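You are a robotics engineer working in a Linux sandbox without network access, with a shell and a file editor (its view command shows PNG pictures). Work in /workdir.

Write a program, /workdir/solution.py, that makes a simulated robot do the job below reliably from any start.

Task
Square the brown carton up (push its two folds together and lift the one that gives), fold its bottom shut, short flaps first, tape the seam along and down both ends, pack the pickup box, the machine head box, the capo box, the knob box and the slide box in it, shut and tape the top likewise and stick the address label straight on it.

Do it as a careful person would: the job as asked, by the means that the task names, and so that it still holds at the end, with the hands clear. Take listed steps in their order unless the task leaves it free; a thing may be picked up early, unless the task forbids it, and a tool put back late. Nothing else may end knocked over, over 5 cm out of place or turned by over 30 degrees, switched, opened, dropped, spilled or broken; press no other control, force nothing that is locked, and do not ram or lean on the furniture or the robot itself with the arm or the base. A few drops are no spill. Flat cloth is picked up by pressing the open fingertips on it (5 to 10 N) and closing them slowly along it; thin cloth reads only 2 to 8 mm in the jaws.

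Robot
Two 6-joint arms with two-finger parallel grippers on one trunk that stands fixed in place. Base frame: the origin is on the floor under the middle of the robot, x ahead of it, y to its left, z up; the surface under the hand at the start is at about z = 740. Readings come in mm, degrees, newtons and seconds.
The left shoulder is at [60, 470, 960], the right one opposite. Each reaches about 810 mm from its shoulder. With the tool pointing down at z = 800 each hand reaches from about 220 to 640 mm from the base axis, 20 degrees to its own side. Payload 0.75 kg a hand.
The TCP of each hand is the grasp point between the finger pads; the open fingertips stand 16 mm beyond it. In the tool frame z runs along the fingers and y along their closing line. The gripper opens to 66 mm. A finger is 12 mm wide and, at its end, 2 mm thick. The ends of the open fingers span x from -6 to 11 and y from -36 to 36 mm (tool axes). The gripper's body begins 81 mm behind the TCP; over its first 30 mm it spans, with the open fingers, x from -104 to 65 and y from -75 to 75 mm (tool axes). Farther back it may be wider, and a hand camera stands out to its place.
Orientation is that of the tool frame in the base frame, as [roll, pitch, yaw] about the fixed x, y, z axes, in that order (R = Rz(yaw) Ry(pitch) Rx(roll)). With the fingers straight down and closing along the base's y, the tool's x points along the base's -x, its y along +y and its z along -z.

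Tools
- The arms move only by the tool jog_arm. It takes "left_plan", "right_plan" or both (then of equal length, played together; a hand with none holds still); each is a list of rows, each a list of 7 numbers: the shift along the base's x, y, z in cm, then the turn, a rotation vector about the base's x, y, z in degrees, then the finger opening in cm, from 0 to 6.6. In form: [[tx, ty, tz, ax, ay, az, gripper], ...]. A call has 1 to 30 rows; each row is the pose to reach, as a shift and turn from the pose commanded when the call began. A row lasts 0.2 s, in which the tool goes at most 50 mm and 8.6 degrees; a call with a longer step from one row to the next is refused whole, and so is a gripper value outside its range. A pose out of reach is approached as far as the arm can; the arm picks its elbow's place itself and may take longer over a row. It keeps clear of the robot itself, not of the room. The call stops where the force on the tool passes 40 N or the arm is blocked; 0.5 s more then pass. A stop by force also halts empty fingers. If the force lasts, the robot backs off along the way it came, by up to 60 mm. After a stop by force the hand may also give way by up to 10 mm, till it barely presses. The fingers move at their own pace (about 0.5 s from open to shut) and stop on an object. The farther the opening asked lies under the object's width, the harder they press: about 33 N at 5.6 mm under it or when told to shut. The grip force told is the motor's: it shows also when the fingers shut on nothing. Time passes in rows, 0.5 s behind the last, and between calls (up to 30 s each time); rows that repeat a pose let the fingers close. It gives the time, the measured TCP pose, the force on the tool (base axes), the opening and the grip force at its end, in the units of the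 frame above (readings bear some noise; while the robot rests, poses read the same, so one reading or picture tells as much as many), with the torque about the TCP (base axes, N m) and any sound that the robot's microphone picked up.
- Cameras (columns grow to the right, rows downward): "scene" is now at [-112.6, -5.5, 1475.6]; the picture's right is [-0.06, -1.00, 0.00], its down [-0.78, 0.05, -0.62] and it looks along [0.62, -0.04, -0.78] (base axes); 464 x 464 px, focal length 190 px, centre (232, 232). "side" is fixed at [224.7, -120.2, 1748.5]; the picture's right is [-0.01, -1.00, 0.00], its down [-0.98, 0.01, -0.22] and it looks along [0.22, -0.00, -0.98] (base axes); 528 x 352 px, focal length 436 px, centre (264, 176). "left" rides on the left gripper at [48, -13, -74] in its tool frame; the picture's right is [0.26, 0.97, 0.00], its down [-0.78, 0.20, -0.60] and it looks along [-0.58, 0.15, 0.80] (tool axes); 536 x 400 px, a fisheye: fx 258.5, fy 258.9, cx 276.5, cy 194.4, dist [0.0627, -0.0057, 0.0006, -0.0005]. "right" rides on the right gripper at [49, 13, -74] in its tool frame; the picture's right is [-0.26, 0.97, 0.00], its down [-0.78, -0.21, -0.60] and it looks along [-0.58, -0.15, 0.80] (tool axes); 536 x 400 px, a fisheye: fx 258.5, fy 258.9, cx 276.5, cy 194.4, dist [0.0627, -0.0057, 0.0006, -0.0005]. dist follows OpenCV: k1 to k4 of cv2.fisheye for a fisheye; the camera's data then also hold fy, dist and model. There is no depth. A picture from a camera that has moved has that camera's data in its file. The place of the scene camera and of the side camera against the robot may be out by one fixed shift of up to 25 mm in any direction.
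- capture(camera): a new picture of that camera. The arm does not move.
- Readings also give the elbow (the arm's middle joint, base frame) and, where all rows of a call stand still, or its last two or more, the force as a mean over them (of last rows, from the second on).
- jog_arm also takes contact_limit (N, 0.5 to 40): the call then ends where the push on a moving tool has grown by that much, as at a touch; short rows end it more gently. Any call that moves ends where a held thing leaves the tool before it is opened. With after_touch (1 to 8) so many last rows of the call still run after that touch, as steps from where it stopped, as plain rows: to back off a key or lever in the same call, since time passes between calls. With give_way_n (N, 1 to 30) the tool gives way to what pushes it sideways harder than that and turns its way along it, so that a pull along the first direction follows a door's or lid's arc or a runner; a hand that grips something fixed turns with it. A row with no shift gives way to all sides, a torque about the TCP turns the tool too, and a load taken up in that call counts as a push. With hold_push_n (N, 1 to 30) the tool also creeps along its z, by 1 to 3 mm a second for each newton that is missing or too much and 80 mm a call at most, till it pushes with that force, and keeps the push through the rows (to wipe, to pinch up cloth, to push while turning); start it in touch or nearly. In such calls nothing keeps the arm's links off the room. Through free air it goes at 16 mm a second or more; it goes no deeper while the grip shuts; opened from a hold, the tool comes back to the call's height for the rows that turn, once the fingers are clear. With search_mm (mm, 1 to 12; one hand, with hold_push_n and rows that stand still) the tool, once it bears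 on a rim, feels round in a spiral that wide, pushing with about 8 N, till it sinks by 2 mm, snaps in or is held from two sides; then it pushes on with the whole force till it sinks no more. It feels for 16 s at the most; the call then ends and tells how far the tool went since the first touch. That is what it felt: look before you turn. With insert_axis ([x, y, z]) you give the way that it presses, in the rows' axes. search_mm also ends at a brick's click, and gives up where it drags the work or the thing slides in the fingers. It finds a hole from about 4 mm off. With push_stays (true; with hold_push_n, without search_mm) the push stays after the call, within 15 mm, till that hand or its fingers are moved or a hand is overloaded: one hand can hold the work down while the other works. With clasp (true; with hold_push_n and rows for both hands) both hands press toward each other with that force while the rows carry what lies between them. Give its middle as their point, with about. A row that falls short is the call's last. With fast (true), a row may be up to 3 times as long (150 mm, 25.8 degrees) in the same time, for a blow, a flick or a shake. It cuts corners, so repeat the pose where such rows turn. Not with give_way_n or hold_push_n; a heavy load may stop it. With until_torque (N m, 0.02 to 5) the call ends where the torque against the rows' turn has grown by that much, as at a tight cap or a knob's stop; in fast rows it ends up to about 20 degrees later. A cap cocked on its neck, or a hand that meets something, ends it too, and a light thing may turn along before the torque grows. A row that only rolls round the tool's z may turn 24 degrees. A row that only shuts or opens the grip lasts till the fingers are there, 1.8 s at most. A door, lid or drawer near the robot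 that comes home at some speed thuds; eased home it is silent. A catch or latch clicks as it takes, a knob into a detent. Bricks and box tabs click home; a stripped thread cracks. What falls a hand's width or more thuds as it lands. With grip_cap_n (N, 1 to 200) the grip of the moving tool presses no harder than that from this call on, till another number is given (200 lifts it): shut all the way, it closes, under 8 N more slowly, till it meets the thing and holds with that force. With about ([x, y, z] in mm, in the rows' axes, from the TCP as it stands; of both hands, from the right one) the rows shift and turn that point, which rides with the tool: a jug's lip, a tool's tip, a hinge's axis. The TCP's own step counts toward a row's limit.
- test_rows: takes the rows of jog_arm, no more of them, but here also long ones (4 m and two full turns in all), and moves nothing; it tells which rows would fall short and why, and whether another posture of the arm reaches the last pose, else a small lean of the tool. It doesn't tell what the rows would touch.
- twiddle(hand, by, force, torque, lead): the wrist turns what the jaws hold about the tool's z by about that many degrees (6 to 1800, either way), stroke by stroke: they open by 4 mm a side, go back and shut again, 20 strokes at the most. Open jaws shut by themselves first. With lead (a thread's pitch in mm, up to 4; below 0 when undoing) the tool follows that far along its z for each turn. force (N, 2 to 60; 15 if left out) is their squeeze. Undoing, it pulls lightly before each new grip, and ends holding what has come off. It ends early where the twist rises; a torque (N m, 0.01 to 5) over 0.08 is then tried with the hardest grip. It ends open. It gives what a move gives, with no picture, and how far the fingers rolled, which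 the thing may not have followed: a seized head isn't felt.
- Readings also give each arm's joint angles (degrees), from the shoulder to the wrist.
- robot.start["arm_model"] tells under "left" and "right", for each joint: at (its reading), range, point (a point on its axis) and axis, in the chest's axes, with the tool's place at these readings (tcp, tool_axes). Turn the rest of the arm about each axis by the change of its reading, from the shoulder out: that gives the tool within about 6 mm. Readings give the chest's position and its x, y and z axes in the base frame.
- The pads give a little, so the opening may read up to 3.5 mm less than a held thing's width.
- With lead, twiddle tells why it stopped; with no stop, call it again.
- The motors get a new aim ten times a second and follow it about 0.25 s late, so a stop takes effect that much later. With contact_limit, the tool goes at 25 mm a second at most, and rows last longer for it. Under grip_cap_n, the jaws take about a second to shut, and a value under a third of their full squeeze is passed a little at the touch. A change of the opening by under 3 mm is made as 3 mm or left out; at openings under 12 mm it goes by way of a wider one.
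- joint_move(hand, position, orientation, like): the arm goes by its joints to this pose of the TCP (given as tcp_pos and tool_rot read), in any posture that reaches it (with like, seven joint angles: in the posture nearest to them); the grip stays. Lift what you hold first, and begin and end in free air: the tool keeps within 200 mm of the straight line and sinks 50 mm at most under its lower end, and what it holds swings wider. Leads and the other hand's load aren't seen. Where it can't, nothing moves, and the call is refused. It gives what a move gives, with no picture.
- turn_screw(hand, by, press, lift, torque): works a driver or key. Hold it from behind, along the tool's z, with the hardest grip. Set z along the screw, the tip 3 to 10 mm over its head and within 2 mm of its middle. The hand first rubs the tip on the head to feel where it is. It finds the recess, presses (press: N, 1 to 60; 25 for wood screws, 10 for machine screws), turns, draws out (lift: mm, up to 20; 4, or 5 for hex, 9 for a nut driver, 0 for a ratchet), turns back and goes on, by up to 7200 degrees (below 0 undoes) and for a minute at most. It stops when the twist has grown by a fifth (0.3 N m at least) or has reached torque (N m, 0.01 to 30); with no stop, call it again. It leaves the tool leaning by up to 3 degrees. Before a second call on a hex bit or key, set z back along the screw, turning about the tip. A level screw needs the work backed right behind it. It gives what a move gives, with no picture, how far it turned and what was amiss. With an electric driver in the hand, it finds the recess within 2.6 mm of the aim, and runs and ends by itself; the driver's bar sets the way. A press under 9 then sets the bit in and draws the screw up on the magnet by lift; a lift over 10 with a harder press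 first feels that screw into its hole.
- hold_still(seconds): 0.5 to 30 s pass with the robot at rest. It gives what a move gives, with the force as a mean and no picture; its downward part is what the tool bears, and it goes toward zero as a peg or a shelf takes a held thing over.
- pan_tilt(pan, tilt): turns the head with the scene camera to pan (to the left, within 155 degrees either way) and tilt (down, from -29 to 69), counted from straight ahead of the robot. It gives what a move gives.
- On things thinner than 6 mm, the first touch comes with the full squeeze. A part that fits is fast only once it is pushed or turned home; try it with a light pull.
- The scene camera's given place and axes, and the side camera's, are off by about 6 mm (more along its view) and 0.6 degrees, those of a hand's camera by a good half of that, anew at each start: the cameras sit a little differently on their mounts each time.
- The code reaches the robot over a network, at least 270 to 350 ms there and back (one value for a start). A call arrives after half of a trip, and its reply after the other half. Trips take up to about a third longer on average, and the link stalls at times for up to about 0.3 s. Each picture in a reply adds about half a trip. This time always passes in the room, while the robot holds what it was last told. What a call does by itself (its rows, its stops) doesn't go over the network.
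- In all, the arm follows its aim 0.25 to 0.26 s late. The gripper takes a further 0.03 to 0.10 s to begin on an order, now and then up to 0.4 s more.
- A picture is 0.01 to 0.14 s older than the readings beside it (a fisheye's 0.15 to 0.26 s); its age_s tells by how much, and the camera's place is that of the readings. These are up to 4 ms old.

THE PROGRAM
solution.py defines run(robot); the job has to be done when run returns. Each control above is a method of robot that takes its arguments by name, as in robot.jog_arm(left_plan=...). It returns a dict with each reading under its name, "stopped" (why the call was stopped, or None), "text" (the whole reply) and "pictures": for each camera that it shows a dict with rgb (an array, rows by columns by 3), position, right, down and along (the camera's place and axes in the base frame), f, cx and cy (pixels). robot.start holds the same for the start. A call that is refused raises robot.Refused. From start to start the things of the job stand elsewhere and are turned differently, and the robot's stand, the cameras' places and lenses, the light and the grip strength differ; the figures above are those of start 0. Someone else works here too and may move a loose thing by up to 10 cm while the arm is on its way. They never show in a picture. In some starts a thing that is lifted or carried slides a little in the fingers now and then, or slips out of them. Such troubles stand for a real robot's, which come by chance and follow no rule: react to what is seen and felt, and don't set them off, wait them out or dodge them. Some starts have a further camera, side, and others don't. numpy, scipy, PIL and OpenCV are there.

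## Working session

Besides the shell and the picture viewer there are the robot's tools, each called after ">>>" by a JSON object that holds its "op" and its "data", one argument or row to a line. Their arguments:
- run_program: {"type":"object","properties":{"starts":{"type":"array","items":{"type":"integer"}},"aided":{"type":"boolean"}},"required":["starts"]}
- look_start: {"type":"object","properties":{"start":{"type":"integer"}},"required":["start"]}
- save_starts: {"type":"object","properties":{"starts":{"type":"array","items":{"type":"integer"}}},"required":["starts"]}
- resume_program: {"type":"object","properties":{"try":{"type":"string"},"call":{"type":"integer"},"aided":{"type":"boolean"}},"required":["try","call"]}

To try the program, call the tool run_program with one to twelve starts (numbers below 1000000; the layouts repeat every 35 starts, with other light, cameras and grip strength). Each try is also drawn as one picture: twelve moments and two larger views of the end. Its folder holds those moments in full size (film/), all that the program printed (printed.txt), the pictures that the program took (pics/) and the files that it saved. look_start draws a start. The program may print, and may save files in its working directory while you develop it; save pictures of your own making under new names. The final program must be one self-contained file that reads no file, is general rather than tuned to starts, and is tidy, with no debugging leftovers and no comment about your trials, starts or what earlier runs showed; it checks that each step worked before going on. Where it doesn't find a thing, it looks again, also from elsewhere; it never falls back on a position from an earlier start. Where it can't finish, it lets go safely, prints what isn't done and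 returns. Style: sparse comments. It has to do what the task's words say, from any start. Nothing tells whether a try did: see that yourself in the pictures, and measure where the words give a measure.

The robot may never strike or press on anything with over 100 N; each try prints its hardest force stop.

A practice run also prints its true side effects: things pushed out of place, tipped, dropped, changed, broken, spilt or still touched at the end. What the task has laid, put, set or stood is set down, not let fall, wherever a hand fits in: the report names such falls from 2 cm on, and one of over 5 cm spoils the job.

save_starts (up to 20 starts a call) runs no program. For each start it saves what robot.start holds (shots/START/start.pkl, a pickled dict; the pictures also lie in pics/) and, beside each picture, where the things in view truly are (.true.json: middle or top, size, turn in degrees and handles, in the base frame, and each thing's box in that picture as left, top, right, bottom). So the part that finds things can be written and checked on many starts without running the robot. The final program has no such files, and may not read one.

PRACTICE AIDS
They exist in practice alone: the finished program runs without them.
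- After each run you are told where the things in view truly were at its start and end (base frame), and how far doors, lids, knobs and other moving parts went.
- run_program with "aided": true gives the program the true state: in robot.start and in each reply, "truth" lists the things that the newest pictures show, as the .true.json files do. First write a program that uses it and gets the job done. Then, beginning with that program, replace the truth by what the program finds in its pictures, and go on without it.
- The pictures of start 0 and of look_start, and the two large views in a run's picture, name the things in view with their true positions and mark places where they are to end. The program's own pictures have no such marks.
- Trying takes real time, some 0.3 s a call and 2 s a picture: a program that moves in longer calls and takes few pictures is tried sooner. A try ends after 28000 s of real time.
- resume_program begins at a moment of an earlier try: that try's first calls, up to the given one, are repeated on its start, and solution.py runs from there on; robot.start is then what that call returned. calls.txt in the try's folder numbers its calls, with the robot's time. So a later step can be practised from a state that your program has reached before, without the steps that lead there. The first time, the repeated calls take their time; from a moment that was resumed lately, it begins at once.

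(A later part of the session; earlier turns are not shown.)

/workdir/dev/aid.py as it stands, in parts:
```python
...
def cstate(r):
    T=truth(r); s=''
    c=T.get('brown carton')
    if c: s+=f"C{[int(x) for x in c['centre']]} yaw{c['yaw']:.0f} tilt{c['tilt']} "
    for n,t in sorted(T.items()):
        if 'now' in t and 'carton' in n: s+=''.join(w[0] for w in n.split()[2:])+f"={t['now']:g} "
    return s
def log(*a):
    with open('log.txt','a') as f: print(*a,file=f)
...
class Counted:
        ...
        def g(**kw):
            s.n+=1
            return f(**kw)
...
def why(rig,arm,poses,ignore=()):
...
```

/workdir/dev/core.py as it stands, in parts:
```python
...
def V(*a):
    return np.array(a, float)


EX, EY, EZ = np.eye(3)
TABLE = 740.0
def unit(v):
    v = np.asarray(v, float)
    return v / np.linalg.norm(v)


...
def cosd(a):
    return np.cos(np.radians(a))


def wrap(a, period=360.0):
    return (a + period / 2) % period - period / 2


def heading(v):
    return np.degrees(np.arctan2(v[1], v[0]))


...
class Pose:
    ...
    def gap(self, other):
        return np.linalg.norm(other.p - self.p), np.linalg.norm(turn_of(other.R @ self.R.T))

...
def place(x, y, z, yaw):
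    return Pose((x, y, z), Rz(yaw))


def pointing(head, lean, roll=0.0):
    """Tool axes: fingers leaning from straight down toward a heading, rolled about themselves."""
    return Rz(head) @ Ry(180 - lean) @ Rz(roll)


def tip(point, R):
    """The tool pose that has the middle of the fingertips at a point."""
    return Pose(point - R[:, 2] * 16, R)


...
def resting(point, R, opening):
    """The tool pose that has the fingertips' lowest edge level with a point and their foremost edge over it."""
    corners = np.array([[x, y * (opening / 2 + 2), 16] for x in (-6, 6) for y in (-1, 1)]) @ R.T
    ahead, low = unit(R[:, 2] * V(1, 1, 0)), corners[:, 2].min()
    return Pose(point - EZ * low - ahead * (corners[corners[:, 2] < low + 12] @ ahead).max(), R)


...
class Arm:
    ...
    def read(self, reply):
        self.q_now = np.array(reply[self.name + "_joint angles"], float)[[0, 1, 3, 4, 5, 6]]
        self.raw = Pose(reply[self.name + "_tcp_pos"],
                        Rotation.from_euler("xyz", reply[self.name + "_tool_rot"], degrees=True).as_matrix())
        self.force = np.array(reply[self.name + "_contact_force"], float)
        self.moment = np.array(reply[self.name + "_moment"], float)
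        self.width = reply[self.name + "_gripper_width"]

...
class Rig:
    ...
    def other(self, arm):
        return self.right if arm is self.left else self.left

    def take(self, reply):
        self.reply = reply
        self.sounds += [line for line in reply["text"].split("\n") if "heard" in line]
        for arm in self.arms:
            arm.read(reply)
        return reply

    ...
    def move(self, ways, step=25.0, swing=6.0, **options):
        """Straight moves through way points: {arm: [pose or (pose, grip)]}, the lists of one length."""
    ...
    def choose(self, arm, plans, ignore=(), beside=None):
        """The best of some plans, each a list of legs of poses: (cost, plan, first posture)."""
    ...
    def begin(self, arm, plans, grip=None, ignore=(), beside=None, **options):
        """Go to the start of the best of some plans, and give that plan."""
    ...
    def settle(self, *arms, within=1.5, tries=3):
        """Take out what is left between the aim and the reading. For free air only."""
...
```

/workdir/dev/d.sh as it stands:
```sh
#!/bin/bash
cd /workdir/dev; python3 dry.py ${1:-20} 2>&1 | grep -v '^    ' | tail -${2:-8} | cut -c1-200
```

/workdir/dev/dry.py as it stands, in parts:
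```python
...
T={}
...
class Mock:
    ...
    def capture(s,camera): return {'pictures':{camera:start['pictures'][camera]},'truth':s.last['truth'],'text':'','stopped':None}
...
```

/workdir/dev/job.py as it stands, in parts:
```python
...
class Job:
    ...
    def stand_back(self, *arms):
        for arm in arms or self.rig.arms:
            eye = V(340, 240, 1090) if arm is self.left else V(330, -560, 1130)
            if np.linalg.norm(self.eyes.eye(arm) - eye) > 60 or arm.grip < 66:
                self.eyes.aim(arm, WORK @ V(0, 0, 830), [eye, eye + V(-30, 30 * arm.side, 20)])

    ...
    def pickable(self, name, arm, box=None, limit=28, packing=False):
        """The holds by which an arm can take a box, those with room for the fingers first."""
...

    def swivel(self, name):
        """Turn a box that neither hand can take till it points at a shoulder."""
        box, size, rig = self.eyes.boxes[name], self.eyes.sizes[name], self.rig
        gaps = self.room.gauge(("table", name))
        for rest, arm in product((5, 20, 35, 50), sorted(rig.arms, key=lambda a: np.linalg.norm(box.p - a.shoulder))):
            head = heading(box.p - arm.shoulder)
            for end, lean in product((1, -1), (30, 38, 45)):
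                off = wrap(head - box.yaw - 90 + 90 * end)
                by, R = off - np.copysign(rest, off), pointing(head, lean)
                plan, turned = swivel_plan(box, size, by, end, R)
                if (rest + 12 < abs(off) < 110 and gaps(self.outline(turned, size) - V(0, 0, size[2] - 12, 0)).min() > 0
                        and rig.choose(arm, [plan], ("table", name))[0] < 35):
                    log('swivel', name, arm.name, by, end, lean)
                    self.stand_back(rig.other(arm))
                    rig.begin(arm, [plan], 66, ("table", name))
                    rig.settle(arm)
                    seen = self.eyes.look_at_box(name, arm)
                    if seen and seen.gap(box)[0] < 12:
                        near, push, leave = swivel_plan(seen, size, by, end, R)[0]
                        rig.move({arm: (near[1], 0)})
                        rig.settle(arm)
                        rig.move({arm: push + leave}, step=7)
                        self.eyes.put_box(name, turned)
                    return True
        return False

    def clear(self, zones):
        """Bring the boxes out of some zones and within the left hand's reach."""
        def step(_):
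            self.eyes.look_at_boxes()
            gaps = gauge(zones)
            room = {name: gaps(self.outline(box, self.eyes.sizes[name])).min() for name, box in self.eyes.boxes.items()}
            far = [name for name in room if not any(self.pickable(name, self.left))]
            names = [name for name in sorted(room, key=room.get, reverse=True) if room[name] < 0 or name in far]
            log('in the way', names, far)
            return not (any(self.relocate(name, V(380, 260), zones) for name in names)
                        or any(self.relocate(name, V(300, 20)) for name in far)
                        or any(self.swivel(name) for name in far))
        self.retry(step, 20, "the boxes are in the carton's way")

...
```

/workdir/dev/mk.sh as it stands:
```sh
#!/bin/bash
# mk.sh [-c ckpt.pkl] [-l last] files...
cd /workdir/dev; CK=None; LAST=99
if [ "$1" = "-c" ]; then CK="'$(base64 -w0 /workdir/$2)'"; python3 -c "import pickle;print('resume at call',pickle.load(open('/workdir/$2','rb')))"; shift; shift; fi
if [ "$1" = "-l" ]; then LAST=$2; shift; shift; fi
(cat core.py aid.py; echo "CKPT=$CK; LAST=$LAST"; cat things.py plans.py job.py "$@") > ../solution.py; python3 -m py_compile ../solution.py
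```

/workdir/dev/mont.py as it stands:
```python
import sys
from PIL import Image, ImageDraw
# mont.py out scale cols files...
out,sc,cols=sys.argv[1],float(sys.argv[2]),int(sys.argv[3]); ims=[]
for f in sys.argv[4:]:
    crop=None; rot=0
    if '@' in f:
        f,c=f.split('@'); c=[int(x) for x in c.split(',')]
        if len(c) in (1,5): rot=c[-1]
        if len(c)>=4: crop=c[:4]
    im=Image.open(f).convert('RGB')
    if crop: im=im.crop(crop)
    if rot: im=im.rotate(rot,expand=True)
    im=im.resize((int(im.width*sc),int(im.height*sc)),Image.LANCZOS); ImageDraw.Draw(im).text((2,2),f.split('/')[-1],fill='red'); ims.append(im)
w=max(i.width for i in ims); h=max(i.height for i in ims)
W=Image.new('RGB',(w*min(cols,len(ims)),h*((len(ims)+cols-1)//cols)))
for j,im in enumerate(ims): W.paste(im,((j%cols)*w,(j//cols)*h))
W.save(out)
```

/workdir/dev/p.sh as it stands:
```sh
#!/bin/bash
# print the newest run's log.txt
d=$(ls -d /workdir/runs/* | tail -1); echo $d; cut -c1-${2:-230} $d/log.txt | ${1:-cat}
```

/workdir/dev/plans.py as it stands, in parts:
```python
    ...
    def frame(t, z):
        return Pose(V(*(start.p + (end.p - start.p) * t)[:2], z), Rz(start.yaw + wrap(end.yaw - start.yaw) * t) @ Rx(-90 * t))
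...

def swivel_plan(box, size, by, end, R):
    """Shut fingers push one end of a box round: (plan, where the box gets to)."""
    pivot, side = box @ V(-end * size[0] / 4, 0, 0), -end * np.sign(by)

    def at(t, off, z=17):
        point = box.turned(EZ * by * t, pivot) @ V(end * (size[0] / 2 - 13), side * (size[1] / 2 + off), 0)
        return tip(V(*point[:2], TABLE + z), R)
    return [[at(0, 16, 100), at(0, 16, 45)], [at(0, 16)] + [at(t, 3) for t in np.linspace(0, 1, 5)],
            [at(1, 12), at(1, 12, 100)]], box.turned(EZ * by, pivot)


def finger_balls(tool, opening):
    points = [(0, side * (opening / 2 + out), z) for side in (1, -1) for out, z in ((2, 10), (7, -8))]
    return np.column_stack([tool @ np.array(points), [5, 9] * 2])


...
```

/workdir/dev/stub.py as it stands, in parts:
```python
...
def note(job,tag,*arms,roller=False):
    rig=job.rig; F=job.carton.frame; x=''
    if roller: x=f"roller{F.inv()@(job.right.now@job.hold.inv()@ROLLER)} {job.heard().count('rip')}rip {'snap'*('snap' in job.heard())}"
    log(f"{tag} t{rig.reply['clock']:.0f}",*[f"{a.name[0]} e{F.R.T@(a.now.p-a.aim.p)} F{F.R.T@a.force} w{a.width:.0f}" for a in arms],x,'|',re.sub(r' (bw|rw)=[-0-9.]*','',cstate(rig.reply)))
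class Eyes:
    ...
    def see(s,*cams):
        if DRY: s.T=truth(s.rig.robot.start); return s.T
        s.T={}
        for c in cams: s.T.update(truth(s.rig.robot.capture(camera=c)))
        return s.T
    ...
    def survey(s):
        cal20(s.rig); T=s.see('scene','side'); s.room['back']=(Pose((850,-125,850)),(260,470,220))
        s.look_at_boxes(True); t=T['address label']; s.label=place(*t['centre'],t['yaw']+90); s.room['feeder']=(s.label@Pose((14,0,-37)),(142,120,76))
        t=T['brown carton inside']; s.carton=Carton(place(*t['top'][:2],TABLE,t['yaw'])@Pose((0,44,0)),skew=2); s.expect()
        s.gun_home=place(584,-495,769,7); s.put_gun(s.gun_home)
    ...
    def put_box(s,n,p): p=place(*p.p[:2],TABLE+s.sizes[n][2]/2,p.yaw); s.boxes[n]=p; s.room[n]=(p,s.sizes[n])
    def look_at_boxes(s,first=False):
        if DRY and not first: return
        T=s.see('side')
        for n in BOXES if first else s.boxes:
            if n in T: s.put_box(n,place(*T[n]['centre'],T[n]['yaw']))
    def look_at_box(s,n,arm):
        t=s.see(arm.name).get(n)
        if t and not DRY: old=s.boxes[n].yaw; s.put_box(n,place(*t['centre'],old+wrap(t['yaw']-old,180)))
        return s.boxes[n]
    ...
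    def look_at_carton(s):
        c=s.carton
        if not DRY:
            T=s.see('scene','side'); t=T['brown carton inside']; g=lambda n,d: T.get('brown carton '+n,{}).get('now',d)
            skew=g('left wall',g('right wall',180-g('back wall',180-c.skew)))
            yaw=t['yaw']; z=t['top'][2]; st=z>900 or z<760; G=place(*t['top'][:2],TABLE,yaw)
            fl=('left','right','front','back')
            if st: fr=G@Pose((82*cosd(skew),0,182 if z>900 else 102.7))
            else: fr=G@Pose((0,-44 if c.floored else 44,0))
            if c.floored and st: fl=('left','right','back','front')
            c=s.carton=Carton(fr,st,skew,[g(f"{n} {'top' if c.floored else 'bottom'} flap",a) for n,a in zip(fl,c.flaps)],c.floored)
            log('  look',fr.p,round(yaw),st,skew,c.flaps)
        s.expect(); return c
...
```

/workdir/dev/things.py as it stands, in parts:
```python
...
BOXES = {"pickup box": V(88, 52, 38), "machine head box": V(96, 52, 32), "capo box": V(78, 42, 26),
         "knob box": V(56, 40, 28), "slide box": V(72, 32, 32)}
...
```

>>> {"op": "run_program", "data": {
  "starts": [20],
  "aided": true
}}

```text
start 20: the program crashed; ended at 250 s after 111 calls; force stops 0; side effects: none; picture: runs/060_start20/film.png
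truly, at the start (base frame, mm): brown carton middle [449.0, -114.0, 742.0], turned -72.0 degrees; pickup box middle [465.0, 287.0, 759.0], turned 102.0 degrees; brown carton inside top [407.0, -128.0, 823.0], turned -72.0 degrees; machine head box middle [428.0, 164.0, 756.0], turned 68.0 degrees; capo box middle [327.0, 122.0, 753.0], turned 124.0 degrees; knob box middle [588.0, 58.0, 754.0], turned -26.0 degrees; slide box middle [621.0, -58.0, 756.0], turned -55.0 degrees; address label middle [580.0, 274.0, 815.0], turned -99.0 degrees; brown carton left bottom flap middle [353.0, -104.0, 748.0], turned to 0.0 degrees (shut 90.0, open 0.0); brown carton front bottom flap middle [362.0, -143.0, 742.0], turned to 0.0 degrees (shut 90.0, open 0.0); brown carton left wall middle [436.0, -76.0, 748.0], turned to 2.0 degrees (shut 90.0, open 0.0); brown carton back bottom flap middle [413.0, -295.0, 751.0], turned to 0.0 degrees (shut 90.0, open 0.0); brown carton back wall middle [499.0, -266.0, 751.0], turned to 178.0 degrees (shut 90.0, open 0.0); brown carton left top flap middle [519.0, -49.0, 748.0], turned to 0.0 degrees (shut 90.0, open 0.0); brown carton front top flap middle [536.0, -86.0, 742.0], turned to 0.0 degrees (shut 90.0, open 0.0); brown carton back top flap middle [586.0, -237.0, 751.0], turned to 0.0 degrees (shut 90.0, open 0.0)
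truly, at the end (base frame, mm): brown carton middle [466.0, -77.0, 744.0], turned -102.0 degrees; pickup box middle [465.0, 287.0, 759.0], turned 102.0 degrees; machine head box middle [375.0, 255.0, 756.0], turned 90.0 degrees; capo box middle [327.0, 122.0, 753.0], turned 124.0 degrees; knob box middle [652.0, 36.0, 754.0], turned -4.0 degrees; slide box middle [656.0, -26.0, 756.0], turned 2.0 degrees; address label middle [580.0, 274.0, 815.0], turned -99.0 degrees; brown carton left bottom flap middle [409.0, 20.0, 824.0], turned to 38.7 degrees (shut 90.0, open 0.0); brown carton back bottom flap middle [377.0, -85.0, 908.0], turned to 0.0 degrees (shut 90.0, open 0.0); brown carton left wall middle [491.0, 29.0, 825.0], turned to 80.7 degrees (shut 90.0, open 0.0); brown carton back wall middle [467.0, -103.0, 905.0], turned to 99.3 degrees (shut 90.0, open 0.0); brown carton left top flap middle [577.0, 11.0, 822.0], turned to 0.0 degrees (shut 90.0, open 0.0); brown carton back top flap middle [556.0, -122.0, 902.0], turned to 0.0 degrees (shut 90.0, open 0.0); brown carton front bottom flap middle [377.0, -59.0, 744.0], turned to -4.6 degrees (shut 90.0, open 0.0); brown carton right bottom flap middle [356.0, -192.0, 827.0], turned to 0.0 degrees (shut 90.0, open 0.0); brown carton right wall middle [442.0, -210.0, 824.0], turned to 80.7 degrees (shut 90.0, open 0.0)
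truly, parts that move: brown carton left bottom flap turns from 90 (shut) to 0 (open) degrees: 0 at the start, 0 to 76.1 on the way, 38.7 at the end; brown carton front bottom flap turns from 90 (shut) to 0 (open) degrees: 0 at the start, -4.6 to 0.7 on the way, -4.6 at the end; brown carton left wall turns from 90 (shut) to 0 (open) degrees: 2 at the start, 2 to 90.1 on the way, 80.7 at the end; brown carton back bottom flap turns from 90 (shut) to 0 (open) degrees: 0 at the start, 0 to 0 on the way, 0 at the end; brown carton back wall turns from 90 (shut) to 0 (open) degrees: 178 at the start, 89.9 to 178 on the way, 99.3 at the end; brown carton left top flap turns from 90 (shut) to 0 (open) degrees: 0 at the start, 0 to 0 on the way, 0 at the end; brown carton front top flap turns from 90 (shut) to 0 (open) degrees: 0 at the start, 0 to 1.7 on the way, 1.7 at the end; brown carton back top flap turns from 90 (shut) to 0 (open) degrees: 0 at the start, 0 to 0 on the way, 0 at the end
trying again: the knob box isn't gripped
Traceback (most recent call last):
  File "solution.py", line 1546, in run
    log('=====',k,steps[k][0],'t',job.rig.reply['clock'],'call',robot.n); steps[k][1]()
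                                                                          ~~~~~~~~~~~^^
  File "solution.py", line 1173, in square
    self.retry(step, 8, "the carton doesn't square up")
    ~~~~~~~~~~^^^^^^^^^^^^^^^^^^^^^^^^^^^^^^^^^^^^^^^^^
  File "solution.py", line 947, in retry
    if action(attempt):
       ~~~~~~^^^^^^^^^
  File "solution.py", line 1169, in step
    skew = self.eyes.look_at_carton().skew
           ~~~~~~~~~~~~~~~~~~~~~~~~^^
  File "solution.py", line 1531, in look_at_carton
    T=s.see('scene','side'); t=T['brown carton inside']; g=lambda n,d: T.get('brown carton '+n,{}).get('now',d)
                               ~^^^^^^^^^^^^^^^^^^^^^^^
KeyError: 'brown carton inside'
```

```bash
cd /workdir/dev; ./p.sh cat 210 | grep -v '^begin' | sed -E 's/ (bbf|btf|ftf|ltf|rtf)=[-0-9.]*//g'
```

```text
/workdir/runs/060_start20
===== 0 find the things t 0.0 call 0
CHECKPOINT 1 3
===== 1 make room t 0.0 call 3
flat spot 40.305073877494976 [ 448.8 -114.4  740. ] -72.0 [450. -70. 740.] -88.0
in the way ['machine head box', 'slide box', 'knob box'] ['slide box']
relocate machine head box left [428. 164. 756.] [375. 255. 756.] 90.0
gripped machine head box t43 l e[-0.7  0.4 -0.7] F[ 2.   0.4 12.6] w52  | C[449, -114, 742] yaw-72 tilt0 fbf=0 lbf=0 lw=2 
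over t51 l e[-0.9  0.2 -0.9] F[ 3.6  3.1 -4. ] w52  | C[449, -114, 742] yaw-72 tilt0 fbf=0 lbf=0 lw=2 
down t53 l e[-1.1  0.2  1.4] F[-1.6  0.1 10.8] w52  | C[449, -114, 742] yaw-72 tilt0 fbf=0 lbf=0 lw=2 
in the way ['slide box', 'knob box'] ['slide box']
relocate knob box left [588.  58. 754.] [315. 315. 754.] 29.999999999999996
gripped knob box t71 l e[ 0.2  0.8 -0.9] F[-2.6 -2.2  2.2] w0  | fbf=0 lbf=0 lw=2 
MISHAP the knob box isn't gripped
in the way ['slide box'] ['slide box']
swivel slide box right 86.29366641841784 1 45
in the way ['slide box'] ['slide box']
  look [ 448.8 -114.4  740. ] -72 False 2.0 [0. 0. 0. 0.]
drag0 t117 l e[-1.  -1.7 -5.4] F[ 0.8 -0.2  1.4] w40 r e[-1.1 -0.1 -4.5] F[-0.8  1.4  1.6] w40  | fbf=0 lbf=0 lw=2 
drag1 t119 l e[ 4.3  0.2 13. ] F[-18.1  -4.4  17.8] w40 r e[ 0.7  5.1 13.9] F[  4.9 -12.1  26.2] w40  | fbf=0.1 lbf=0 lw=2 
drag2 t122 l e[ 7.9  0.2 13.2] F[5.8 1.7 4.8] w40 r e[ 7.5 14.8 14.9] F[ 6.4  5.7 10.7] w39  | fbf=0.1 lbf=0 lw=2 
drag3 t124 l e[ 0.8 -0.7 -2.4] F[-0.2  0.2 -3.5] w40 r e[-0.1  1.4 -1.8] F[-0.3 -0.3 -2.5] w40  | fbf=0.1 lbf=0 lw=2 
  look [456.  -75.5 740. ] -88 False 2.0 [0.  0.  0.1 0. ]
CHECKPOINT 2 61
===== 2 square the carton up t 131.1 call 61
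  look [456.  -75.5 740. ] -88 False 2.0 [0.  0.  0.1 0. ]
  look [456.  -75.5 740. ] -88 False 2.0 [0.  0.  0.1 0. ]
touch t150 l e[-4.   4.4  5.3] F[-13.3  -6.9   8.1] w0 r e[9.7 5.1 7. ] F[10.3  2.9  3.7] w66  | fbf=0.1 lbf=0 lw=2 
lifted t158 l e[-8.8  9.8  5.1] F[-17.7  -4.4  12.4] w0 r e[7.6 1.5 3.1] F[5.6 0.5 0.2] w66  | fbf=0.2 lbf=0 lw=42.4 
swung t162 l e[-3.3  4.4  5. ] F[ 0.2  3.6 -3.2] w0 r e[2.2 2.4 3.9] F[ 3.2 -4.5  1.7] w66  | fbf=0.7 lbf=0 lw=88.4 
  look [449.  -75.8 740. ] -91 False 27.0 [0.  0.  0.7 0. ]
  look [449.  -75.8 740. ] -91 False 27.0 [0.  0.  0.7 0. ]
cradled t206 l e[-5.   5.8  4.5] F[-7.2 -3.9 10. ] w0 r e[-4.1  5.4 18.6] F[ 1.2 -4.8 19.6] w46  | lbf=0 lw=90.1 rbf=0 
  look [451.  -74.8 740. ] -91 False 89.6 [0.  0.  0.7 0. ]
creased t226 l e[ 2.1 -5.1 -5.3] F[-5.6 -7.   2.6] w0 r e[ 0.1  9.5 17.8] F[ 3.4  1.6 17.5] w46  | C[473, -75, 742] yaw-100 tilt0 fbf=0 lbf=76.1 lw=87.5 rbf=0 
STOP stopped in row 4 (right hand): the held thing left the tool; the commanded pose is now the measured one []
```

View /workdir/runs/060_start20/film.png

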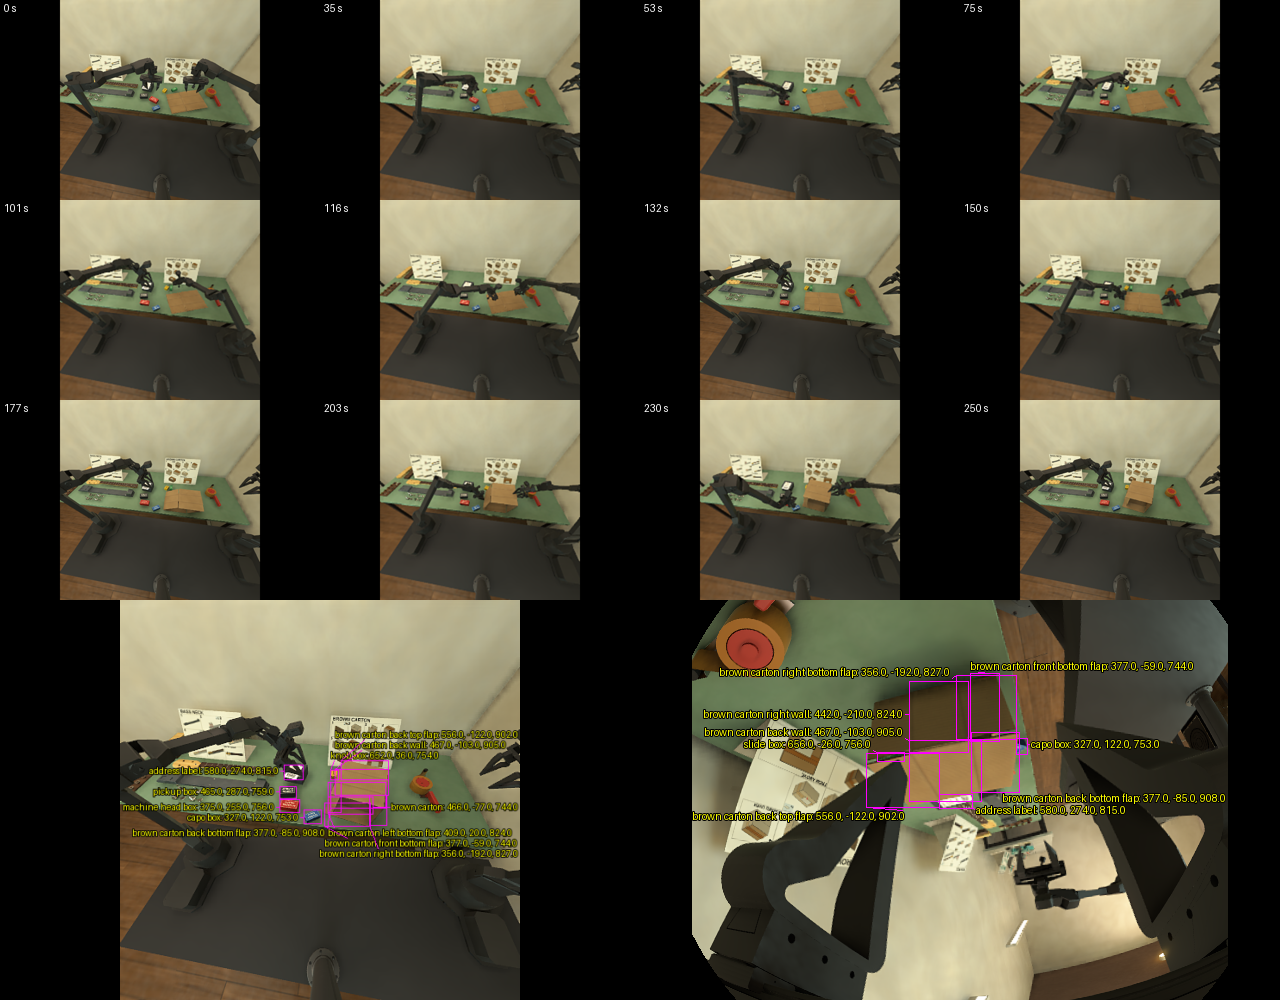

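```bash
cd /workdir; ls runs/060_start20/pics | head -30 | tr '\n' ' '; sed -n 10,26p runs/060_start20/calls.txt | cut -c1-150; f=$(ls runs/060_start20/pics/*_left.png | sed -n 2,3p); g=$(ls runs/060_start20/pics/*_side.png | sed -n 5,6p); python3 dev/mont.py v/a.png 1 2 $f $g
```

```text
000_left.json 000_left.png 000_right.json 000_right.png 000_scene.json 000_scene.png 000_side.json 000_side.png 001_scene.json 001_scene.png 002_side.json 002_side.png 003_side.json 003_side.png 004_side.json 004_side.png 011_left.json 011_left.png 028_side.json 028_side.png 034_left.json 034_left.png 043_side.json 043_side.png 050_right.json 050_right.png 059_side.json 059_side.png 062_scene.json 062_scene.png 10 38.6 s jog_arm
11 39.6 s jog_arm
12 41.2 s jog_arm
13 42.9 s jog_arm
14 44.9 s jog_arm
15 46.5 s jog_arm
16 47.5 s jog_arm
17 49.1 s jog_arm
18 50.1 s jog_arm
19 51.1 s jog_arm
20 52.9 s jog_arm
21 54.9 s jog_arm
22 56.7 s jog_arm
23 57.0 s capture
24 61.8 s jog_arm
25 62.8 s jog_arm
26 63.8 s jog_arm
```

View /workdir/v/a.png

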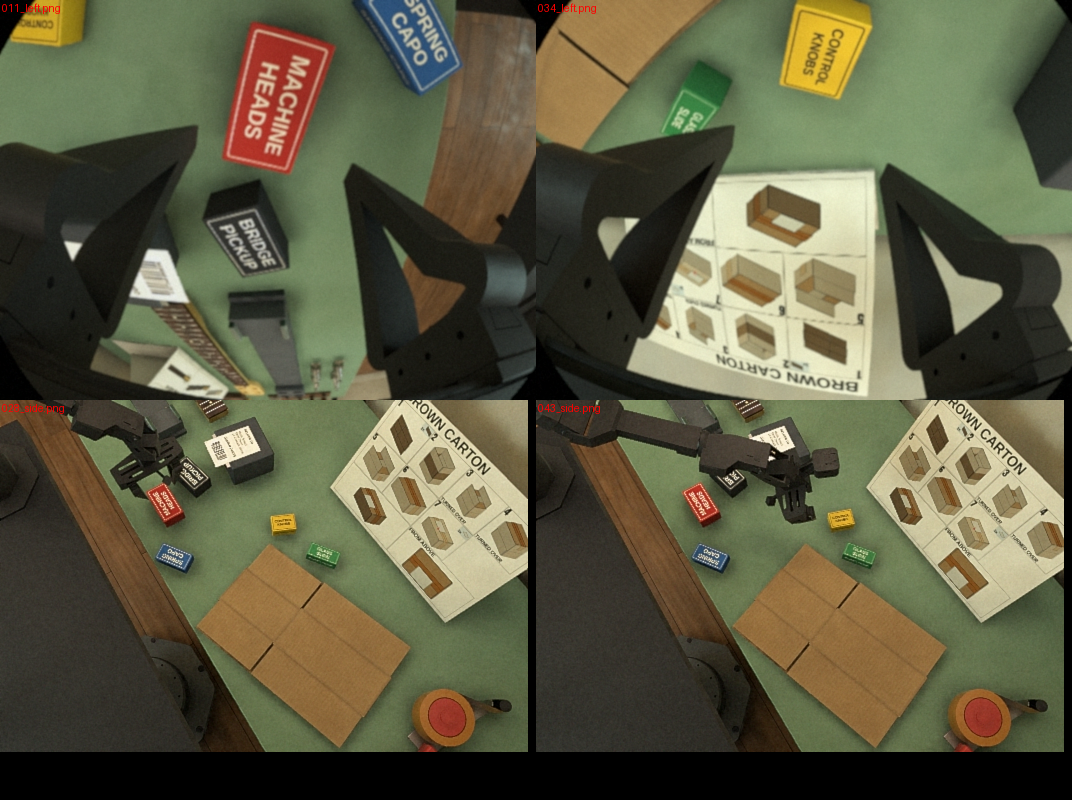

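```bash
cd /workdir/dev; cat > t1.py <<'E'
def run(robot):
    robot=Counted(robot); job=Job(robot); job.survey(); rig=job.rig
    for name,arm,lean,roll,end in (('slide box',rig.right,45,0,1),('knob box',rig.left,45,180,-1),('slide box',rig.right,45,180,0),('knob box',rig.left,45,0,0)):
        job.eyes.look_at_boxes(); box,size=job.eyes.boxes[name],BOXES[name]
        out=unit((box.p-arm.shoulder)*V(1,1,0)); end=end or -np.sign(box.R[:,0]@out)
        P=box@V(end*(size[0]/2-14),0,size[2]/2); R=pointing(heading(out),lean,roll)
        at=lambda back,z: resting(P-out*back+EZ*z,R,0)
        job.stand_back(rig.other(arm))
        rig.begin(arm,[[[at(0,70)]]],0,('table',name)); rig.move({arm:at(0,15)}); rig.settle(arm)
        rig.move({arm:at(0,-7)},step=5); note(job,'press',arm)
        rig.move({arm:at(45,-7)},step=6); note(job,'pulled',arm)
        rig.move({arm:at(42,70)},step=10); job.stand_back(arm); job.eyes.look_at_boxes()
        new=job.eyes.boxes[name]; log(name,lean,roll,box.p,box.yaw,'->',new.p,new.yaw,'head',heading(out),cstate(robot.capture(camera='side')))
E
./mk.sh stub.py t1.py && ./d.sh 20
```

```text
Traceback (most recent call last):
  File "/workdir/dev/dry.py", line 48, in <module>
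  File "/workdir/solution.py", line 1556, in run
  File "/workdir/solution.py", line 473, in begin
<run_path>.Mishap: the left arm can't work at [563.  74. 854.]
```

```bash
cd /workdir/dev; sed -i "s/('knob box',rig.left,45,180,-1)/('machine head box',rig.left,45,180,0)/; s/('knob box',rig.left,45,0,0)/('capo box',rig.left,45,0,0)/" t1.py; ./mk.sh stub.py t1.py && ./d.sh 20
```

```text
Traceback (most recent call last):
  File "/workdir/dev/dry.py", line 48, in <module>
  File "/workdir/solution.py", line 1557, in run
  File "/workdir/solution.py", line 366, in move
<run_path>.Mishap: the left arm can't reach [429. 205. 781.]
```

```bash
cd /workdir/dev; python3 - <<'E'
import re
s=open('t1.py').read()
s=re.sub(r"in \(\('slide.*\):","in (('slide box',rig.right,45,0,-1),('slide box',rig.right,45,180,0),('slide box',rig.right,38,0,0)):",s,count=1)
open('t1.py','w').write(s)
E
./mk.sh stub.py t1.py && ./d.sh 20
```

```text
Traceback (most recent call last):
  File "/workdir/dev/dry.py", line 48, in <module>
  File "/workdir/solution.py", line 1556, in run
  File "/workdir/solution.py", line 473, in begin
<run_path>.Mishap: the right arm can't work at [621. -85. 858.]
```

```bash
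cd /workdir/dev; sed -i "s/        rig.begin(arm,\[\[\[at(0,70)/        why(rig,arm,[at(0,70),at(0,-7),at(45,-7)],('table',name)); rig.begin(arm,[[[at(0,70)/" t1.py; ./mk.sh stub.py t1.py && ./d.sh 20 14
```

```text
[37.8 46.8 67.4 -1.6 19.   4.1] [ 38.   47.6  83.3 -22.8   2.6  25.6] slack 16 jerk 13 {'carton': 16}
no posture; wrist dist 540.5479615349375
Traceback (most recent call last):
  File "/workdir/dev/dry.py", line 48, in <module>
  File "/workdir/solution.py", line 1556, in run
  File "/workdir/solution.py", line 473, in begin
<run_path>.Mishap: the right arm can't work at [621. -85. 858.]
```

```bash
cd /workdir/dev; cat > t1.py <<'E'
def run(robot):
    robot=Counted(robot); job=Job(robot); job.survey(); rig=job.rig
    for name,arm,lean,roll,end,back in (('slide box',rig.right,42,0,-1,25),('slide box',rig.right,42,180,0,25),('slide box',rig.right,36,0,0,30)):
        job.eyes.look_at_boxes(); box,size=job.eyes.boxes[name],BOXES[name]
        out=unit((box.p-arm.shoulder)*V(1,1,0)); end=end or -np.sign(box.R[:,0]@out)
        P=box@V(end*(size[0]/2-14),0,size[2]/2)
        def plan(h):
            at=lambda back,z: resting(P-out*back+EZ*z,pointing(heading(out)+h,lean,roll),0)
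            return [[at(0,70),at(0,15)],[at(0,-7)],[at(back+6,-7)],[at(back,70)]]
        job.stand_back(rig.other(arm))
        a,b,c,d=rig.begin(arm,[plan(h) for h in (0,8,-8,15,-15)],0,('table',name)); rig.move({arm:a}); rig.settle(arm)
        rig.move({arm:b},step=5); note(job,'press',arm)
        rig.move({arm:c},step=6); note(job,'pulled',arm)
        rig.move({arm:d},step=10); job.stand_back(arm); job.eyes.look_at_boxes()
        new=job.eyes.boxes[name]; log(name,lean,roll,box.p,box.yaw,'->',new.p,new.yaw,'head',heading(out),cstate(robot.capture(camera='side')))
E
./mk.sh stub.py t1.py && ./d.sh 20 14
```

```text
dry ok, clock 61
```

>>> {"op": "run_program", "data": {
  "starts": [20],
  "aided": true
}}

```text
start 20: the program ran to its end; ended at 83 s after 40 calls; force stops 0; side effects: none; picture: runs/061_start20/film.png
truly, at the start (base frame, mm): brown carton middle [449.0, -114.0, 742.0], turned -72.0 degrees; pickup box middle [465.0, 287.0, 759.0], turned 102.0 degrees; brown carton inside top [407.0, -128.0, 823.0], turned -72.0 degrees; machine head box middle [428.0, 164.0, 756.0], turned 68.0 degrees; capo box middle [327.0, 122.0, 753.0], turned 124.0 degrees; knob box middle [588.0, 58.0, 754.0], turned -26.0 degrees; slide box middle [621.0, -58.0, 756.0], turned -55.0 degrees; address label middle [580.0, 274.0, 815.0], turned -99.0 degrees; brown carton left bottom flap middle [353.0, -104.0, 748.0], turned to 0.0 degrees (shut 90.0, open 0.0); brown carton front bottom flap middle [362.0, -143.0, 742.0], turned to 0.0 degrees (shut 90.0, open 0.0); brown carton left wall middle [436.0, -76.0, 748.0], turned to 2.0 degrees (shut 90.0, open 0.0); brown carton back bottom flap middle [413.0, -295.0, 751.0], turned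 to 0.0 degrees (shut 90.0, open 0.0); brown carton back wall middle [499.0, -266.0, 751.0], turned to 178.0 degrees (shut 90.0, open 0.0); brown carton left top flap middle [519.0, -49.0, 748.0], turned to 0.0 degrees (shut 90.0, open 0.0); brown carton front top flap middle [536.0, -86.0, 742.0], turned to 0.0 degrees (shut 90.0, open 0.0); brown carton back top flap middle [586.0, -237.0, 751.0], turned to 0.0 degrees (shut 90.0, open 0.0)
truly, at the end (base frame, mm): brown carton middle [449.0, -114.0, 742.0], turned -72.0 degrees; pickup box middle [465.0, 287.0, 759.0], turned 102.0 degrees; brown carton inside top [407.0, -128.0, 823.0], turned -72.0 degrees; machine head box middle [428.0, 164.0, 756.0], turned 68.0 degrees; capo box middle [327.0, 122.0, 753.0], turned 124.0 degrees; knob box middle [588.0, 58.0, 754.0], turned -26.0 degrees; slide box middle [595.0, -74.0, 758.0], turned -68.0 degrees; address label middle [580.0, 274.0, 815.0], turned -99.0 degrees; brown carton right bottom flap middle [429.0, -332.0, 745.0], turned to -0.0 degrees (shut 90.0, open 0.0); brown carton back bottom flap middle [413.0, -295.0, 751.0], turned to 0.0 degrees (shut 90.0, open 0.0); label feeder middle [606.0, 270.0, 777.0], turned -99.0 degrees; brown carton left wall middle [436.0, -76.0, 748.0], turned to 2.0 degrees (shut 90.0, open 0.0); brown carton left bottom flap middle [353.0, -104.0, 748.0], turned to 0.0 degrees (shut 90.0, open 0.0); brown carton left top flap middle [519.0, -49.0, 748.0], turned to 0.4 degrees (shut 90.0, open 0.0); red tape gun middle [584.0, -495.0, 769.0], turned 7.0 degrees; brown carton right wall middle [512.0, -304.0, 745.0], turned to 2.0 degrees (shut 90.0, open 0.0)
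truly, parts that move: brown carton left bottom flap turns from 90 (shut) to 0 (open) degrees: 0 at the start, 0 to 0 on the way, 0 at the end; brown carton front bottom flap turns from 90 (shut) to 0 (open) degrees: 0 at the start, 0 to 0 on the way, 0 at the end; brown carton left wall turns from 90 (shut) to 0 (open) degrees: 2 at the start, 2 to 2 on the way, 2 at the end; brown carton back bottom flap turns from 90 (shut) to 0 (open) degrees: 0 at the start, 0 to 0 on the way, 0 at the end; brown carton back wall turns from 90 (shut) to 0 (open) degrees: 178 at the start, 178 to 178 on the way, 178 at the end; brown carton left top flap turns from 90 (shut) to 0 (open) degrees: 0 at the start, 0 to 0.4 on the way, 0.4 at the end; brown carton front top flap turns from 90 (shut) to 0 (open) degrees: 0 at the start, 0 to 0 on the way, -0 at the end; brown carton back top flap turns from 90 (shut) to 0 (open) degrees: 0 at the start, 0 to 0.4 on the way, 0.4 at the end
```

```bash
cd /workdir/dev; ./p.sh cat 210 | grep -v '^begin' | sed -E 's/ (bbf|btf|ftf|ltf|rtf|fbf|lbf)=[-0-9.]*//g'
```

```text
/workdir/runs/061_start20
press t14 r e[-0.8  4.2  9.8] F[ 3.6 -6.2  6.4] w0  | C[449, -114, 742] yaw-72 tilt0 lw=2 
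pulled t16 r e[-0.6  1.3  2.2] F[-2.9  5.4 -2.5] w0  | C[449, -114, 742] yaw-72 tilt0 lw=2 
slide box 42 0 [621. -58. 756.] -55.0 -> [604. -68. 756.] -65.0 head 36.293666418417835 C[449, -114, 742] yaw-72 tilt0 bw=178 lw=2 
press t44 r e[1.8 2.8 5.4] F[ 0.6 -7.   7.1] w0  | C[449, -114, 742] yaw-72 tilt0 lw=2 
pulled t46 r e[ 1.3 -0.5 -0.9] F[-0.5  5.9 -3.5] w0  | C[449, -114, 742] yaw-72 tilt0 lw=2 
slide box 42 180 [604. -68. 756.] -65.0 -> [591. -77. 756.] -62.0 head 36.46331112123052 C[449, -114, 742] yaw-72 tilt0 bw=178 lw=2 
press t73 r e[-0.7  6.5 18. ] F[ 2.1 -4.6 13.5] w0  | C[449, -114, 742] yaw-72 tilt0 lw=2 
pulled t75 r e[1.6 1.6 0.4] F[-1.3  6.2 -2.1] w0  | C[449, -114, 742] yaw-72 tilt0 lw=2 
slide box 36 0 [591. -77. 756.] -62.0 -> [595. -74. 756.] -68.0 head 36.505624210191016 C[449, -114, 742] yaw-72 tilt0 bw=178 lw=2 
```

```bash
cd /workdir/dev; python3 - <<'E'
s=open('plans.py').read()
old=s[s.index("def swivel_plan"):s.index("def finger_balls")]
new='''def rake_plans(arm, box, size):
    """Shut fingers draw a far box nearer: by the far edge of one end, which also turns it, or else by its top."""
    out = unit((box.p - arm.shoulder) * V(1, 1, 0))
    x, y, _ = box.R.T @ out

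    def plan(end, hook, head, lean):
        R = pointing(heading(out) + head, lean)
        point = box @ V(end * (size[0] / 2 - 11), np.sign(y) * (size[1] / 2 if hook else 4), size[2] / 2)
        at = lambda ahead, z: tip(point + out * ahead + EZ * z, R)
        first, depth = (24, -8) if hook else (4, -5)
        return [[at(first, 75), at(first, 20)], [at(first, depth)], [at(first - 68, depth)], [at(first - 62, 70)]]
    ends = (-np.sign(x), np.sign(x))[:1 + (abs(x) < 0.3)]
    return [plan(end, hook, head, lean) for hook in (True, False)[abs(y) < 0.5:] for end in ends
            for lean in (42, 47, 35) for head in (0, 12, -12)]


'''
s=s.replace(old,new); open('plans.py','w').write(s)
s=open('job.py').read()
old=s[s.index("    def swivel(self, name):"):s.index("    def clear(self, zones):")]
new='''    def rake(self, name):
        """Draw a box nearer that neither hand can take."""
        box, size, rig, ignore = self.eyes.boxes[name], self.eyes.sizes[name], self.rig, ("table", name)
        for arm in sorted(rig.arms, key=lambda a: np.linalg.norm(box.p - a.shoulder)):
            plans = rake_plans(arm, box, size)
            plan = rig.choose(arm, plans, ignore)[1]
            if plan:
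                self.stand_back(rig.other(arm))
                rig.begin(arm, [plan], 66, ignore)
                seen = self.eyes.look_at_box(name, arm)
                if seen and seen.gap(box)[0] < 12:
                    near, down, pull, leave = rig.begin(arm, rake_plans(arm, seen, size), 0, ignore)
                    rig.move({arm: near[1]})
                    rig.settle(arm)
                    rig.move({arm: down + pull + leave}, step=6)
                    self.eyes.put_box(name, seen + (pull[0].p - down[0].p) * 0.7)
                return True
        return False

'''
s=s.replace(old,new).replace("self.swivel(name) for name in far","self.rake(name) for name in far"); open('job.py','w').write(s)
E
cat > t1.py <<'E'
def run(robot):
    robot=Counted(robot); job=Job(robot); job.survey(); rig=job.rig
    for name in ('slide box','slide box'):
        box=job.eyes.boxes[name]; job.rake(name); job.eyes.look_at_boxes(); new=job.eyes.boxes[name]; log(name,box.p,box.yaw,'->',new.p,new.yaw,any(job.pickable(name,rig.right)),cstate(robot.capture(camera='side')))
E
./mk.sh stub.py t1.py && ./d.sh 20 14; cat /tmp/dry/log.txt | cut -c1-100
```

```text
Traceback (most recent call last):
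  File "/workdir/dev/dry.py", line 48, in <module>
  File "/workdir/solution.py", line 1549, in run
  File "/workdir/solution.py", line 1080, in rake
  File "/workdir/solution.py", line 881, in rake_plans
TypeError: slice indices must be integers or None or have an __index__ methodcat: /tmp/dry/log.txt: No such file or directory
```

```bash
cd /workdir/dev; python3 - <<'E'
s=open('plans.py').read()
s=s.replace('''    ends = (-np.sign(x), np.sign(x))[:1 + (abs(x) < 0.3)]
    return [plan(end, hook, head, lean) for hook in (True, False)[abs(y) < 0.5:] for end in ends''','''    ends = [end for end in (-np.sign(x), np.sign(x)) if end * x < 0.3]
    return [plan(end, hook, head, lean) for hook in (abs(y) > 0.5, False) for end in ends''')
open('plans.py','w').write(s)
E
./mk.sh stub.py t1.py && ./d.sh 20 14; cat /tmp/dry/log.txt | cut -c1-100
```

```text
dry ok, clock 35
begin left 2.0 [0] 20 [ 30.6  -0.9  99.7  41.   65.1 -66.7]
begin right 12.4 [0] 1 [  29.8   51.6   56.2 -155.   -34.9  146. ]
begin right 11.7 [19] 36 [  29.8   51.6   56.2 -155.   -34.9  146. ]
slide box [621. -58. 756.] -55.0 -> [582.6 -86.2 756. ] -55.0 False C[449, -114, 742] yaw-72 tilt0 b
begin right 8.8 [0] 1 [  29.9   44.    67.6 -159.5  -37.3  149.2]
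begin right 11.1 [25] 36 [  29.9   44.    67.6 -159.5  -37.3  149.2]
slide box [582.6 -86.2 756. ] -55.0 -> [ 544.3 -114.4  756. ] -55.0 False C[449, -114, 742] yaw-72 t
```

```bash
cd /workdir/dev; cat > t2.py <<'E'
def run(robot):
    job=Job(robot); job.survey(); rig=job.rig; name='slide box'
    P=rake_plans(rig.right,job.eyes.boxes[name],BOXES[name])
    for k in (0,1,2,3,4,5,12,13,14): print(k); why(rig,rig.right,sum(P[k],[]),('table',name))
E
./mk.sh stub.py t2.py && ./d.sh 20 34
```

```text
0
[32.9 59.6 40.5  5.9 36.  -6.2] [32.7 44.4 71.4  8.1 20.4 -8.7] slack 4 jerk 14 {'carton': 19}
1
[ 30.   61.7  36.5  20.5  40.5 -28.3] [ 29.4  45.4  69.3  30.3  25.3 -40.2] slack 2 jerk 15 {'carton': 19}
[  30.    61.7   36.5 -159.5  -44.   151.7] [  29.4   45.4   69.3 -149.7  -28.7  139.8] slack 2 jerk 15 {'carton': 19}
2
[35.9 60.6 38.5 -9.7 38.3 17.2] [ 35.9  44.9  70.4 -17.2  22.9  26. ] slack 3 jerk 14 {'carton': 18}
[  35.9   60.6   38.5  170.3  -41.8 -162.8] [  35.9   44.9   70.4  162.8  -26.3 -154. ] slack 2 jerk 14 {'carton': 18}
3
[32.9 56.3 49.7  7.3 25.1 -7.5] [ 32.6  43.2  76.5  12.2  11.5 -12.8] slack 6 jerk 17 {'carton': 17}
4
[ 29.6  58.   46.3  27.9  30.5 -35.8] [ 28.9  44.3  74.4  44.7  18.7 -54.6] slack 4 jerk 15 {'carton': 17}
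[  29.6   58.    46.3 -152.1  -34.   144.2] [  28.9   44.3   74.4 -135.3  -22.1  125.4] slack 4 jerk 15 {'carton': 17}
5
[ 36.2  57.1  48.  -15.8  28.   23.3] [ 36.3  43.7  75.5 -30.6  15.3  39.3] slack 5 jerk 18 {'carton': 17}
[  36.2   57.1   48.   164.2  -31.4 -156.7] [  36.3   43.7   75.5  149.4  -18.8 -140.7] slack 5 jerk 18 {'carton': 17}
12
[37.9 56.6 49.1 -0.8 25.5  3.1] [38.2 43.4 76.1 -5.7 11.7  8.5] slack 6 jerk 16 {'carton': 11}
13
[ 34.6  57.5  47.3  22.1  28.3 -27.5] [ 34.5  43.9  75.1  36.7  15.5 -43.3] slack 5 jerk 18 {'carton': 11}
[  34.6   57.5   47.3 -157.9  -31.7  152.5] [  34.5   43.9   75.1 -143.3  -18.9  136.7] slack 5 jerk 18 {'carton': 11}
14
[ 41.1  58.4  45.5 -21.2  30.9  31. ] [ 41.8  44.5  73.9 -37.8  18.9  49.8] slack 4 jerk 14 {'carton': 10}
[  41.1   58.4   45.5  158.8  -34.3 -149. ] [  41.8   44.5   73.9  142.2  -22.3 -130.2] slack 4 jerk 14 {'carton': 10}
dry ok, clock 0
```

```bash
cd /workdir/dev; python3 - <<'E'
s=open('plans.py').read()
s=s.replace("def rake_plans(arm, box, size):","def rake_plans(arm, box, size, hook):").replace("def plan(end, hook, head, lean):","def plan(end, head, lean):")
s=s.replace('''    return [plan(end, hook, head, lean) for hook in (abs(y) > 0.5, False) for end in ends
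            for lean in (42, 47, 35) for head in (0, 12, -12)]''','''    return [plan(end, head, lean) for end in ends for lean in (42, 47, 51, 35) for head in (0, 12, -12)
            if abs(y) > 0.5 or not hook]''')
open('plans.py','w').write(s)
s=open('job.py').read()
s=s.replace('''        for arm in sorted(rig.arms, key=lambda a: np.linalg.norm(box.p - a.shoulder)):
            plans = rake_plans(arm, box, size)
            plan = rig.choose(arm, plans, ignore)[1]
''','''        for hook, arm in product((True, False), rig.arms):
            plan = rig.choose(arm, rake_plans(arm, box, size, hook), ignore)[1]
''').replace("rake_plans(arm, seen, size)","rake_plans(arm, seen, size, hook)")
open('job.py','w').write(s)
E
./mk.sh stub.py t1.py && ./d.sh 20 14; cat /tmp/dry/log.txt | cut -c1-100
```

```text
dry ok, clock 39
begin left 2.0 [0] 20 [ 30.6  -0.9  99.7  41.   65.1 -66.7]
begin right 22.2 [0] 1 [  29.6   58.    46.3 -152.1  -34.   144.2]
begin right 20.1 [4] 24 [  29.6   58.    46.3 -152.1  -34.   144.2]
slide box [621. -58. 756.] -55.0 -> [582.6 -86.2 756. ] -55.0 False C[449, -114, 742] yaw-72 tilt0 b
begin right 14.1 [0] 1 [  30.2   51.4   53.3 -162.1  -43.8  152.6]
begin right 14.7 [10] 24 [  30.2   51.4   53.3 -162.1  -43.8  152.6]
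slide box [582.6 -86.2 756. ] -55.0 -> [ 544.3 -114.4  756. ] -55.0 False C[449, -114, 742] yaw-72 t
```

```bash
cd /workdir/dev; python3 - <<'E'
s=open('stub.py').read()
old=s[s.index("            T=s.see('scene','side'); t=T['brown carton inside']"):s.index("            if c.floored and st:")]
new='''            T=s.see('scene','side'); t=T.get('brown carton inside'); g=lambda n,d: T.get('brown carton '+n,{}).get('now',d)
            skew=g('left wall',g('right wall',180-g('back wall',180-c.skew))); fl=('left','right','front','back')
            if t:
                yaw=t['yaw']; z=t['top'][2]; st=z>900 or z<760; G=place(*t['top'][:2],TABLE,yaw)
                if st: fr=G@Pose((82*cosd(skew),0,182 if z>900 else 102.7))
                else: fr=G@Pose((0,-44 if c.floored else 44,0))
            else:
                st=c.standing; t=T.get('brown carton back wall'); f=T.get('brown carton')
                if f and not st: yaw=f['yaw']; fr=place(*f['centre'][:2],TABLE,yaw)
                elif not st:
                    yaw=c.frame.yaw+wrap(heading(t['axis'])-90-c.frame.yaw,180); fr=place(*t['centre'][:2],TABLE,yaw)@Pose((-164*cosd(skew)*(t['centre'][2]>800),0,0))
                else: log('NO TRUTH',list(T)); fr=c.frame; yaw=fr.yaw
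'''
s=s.replace(old,new); open('stub.py','w').write(s)
E
./mk.sh -l 4 stub.py && ./d.sh
```

```text
dry ok, clock 421
```

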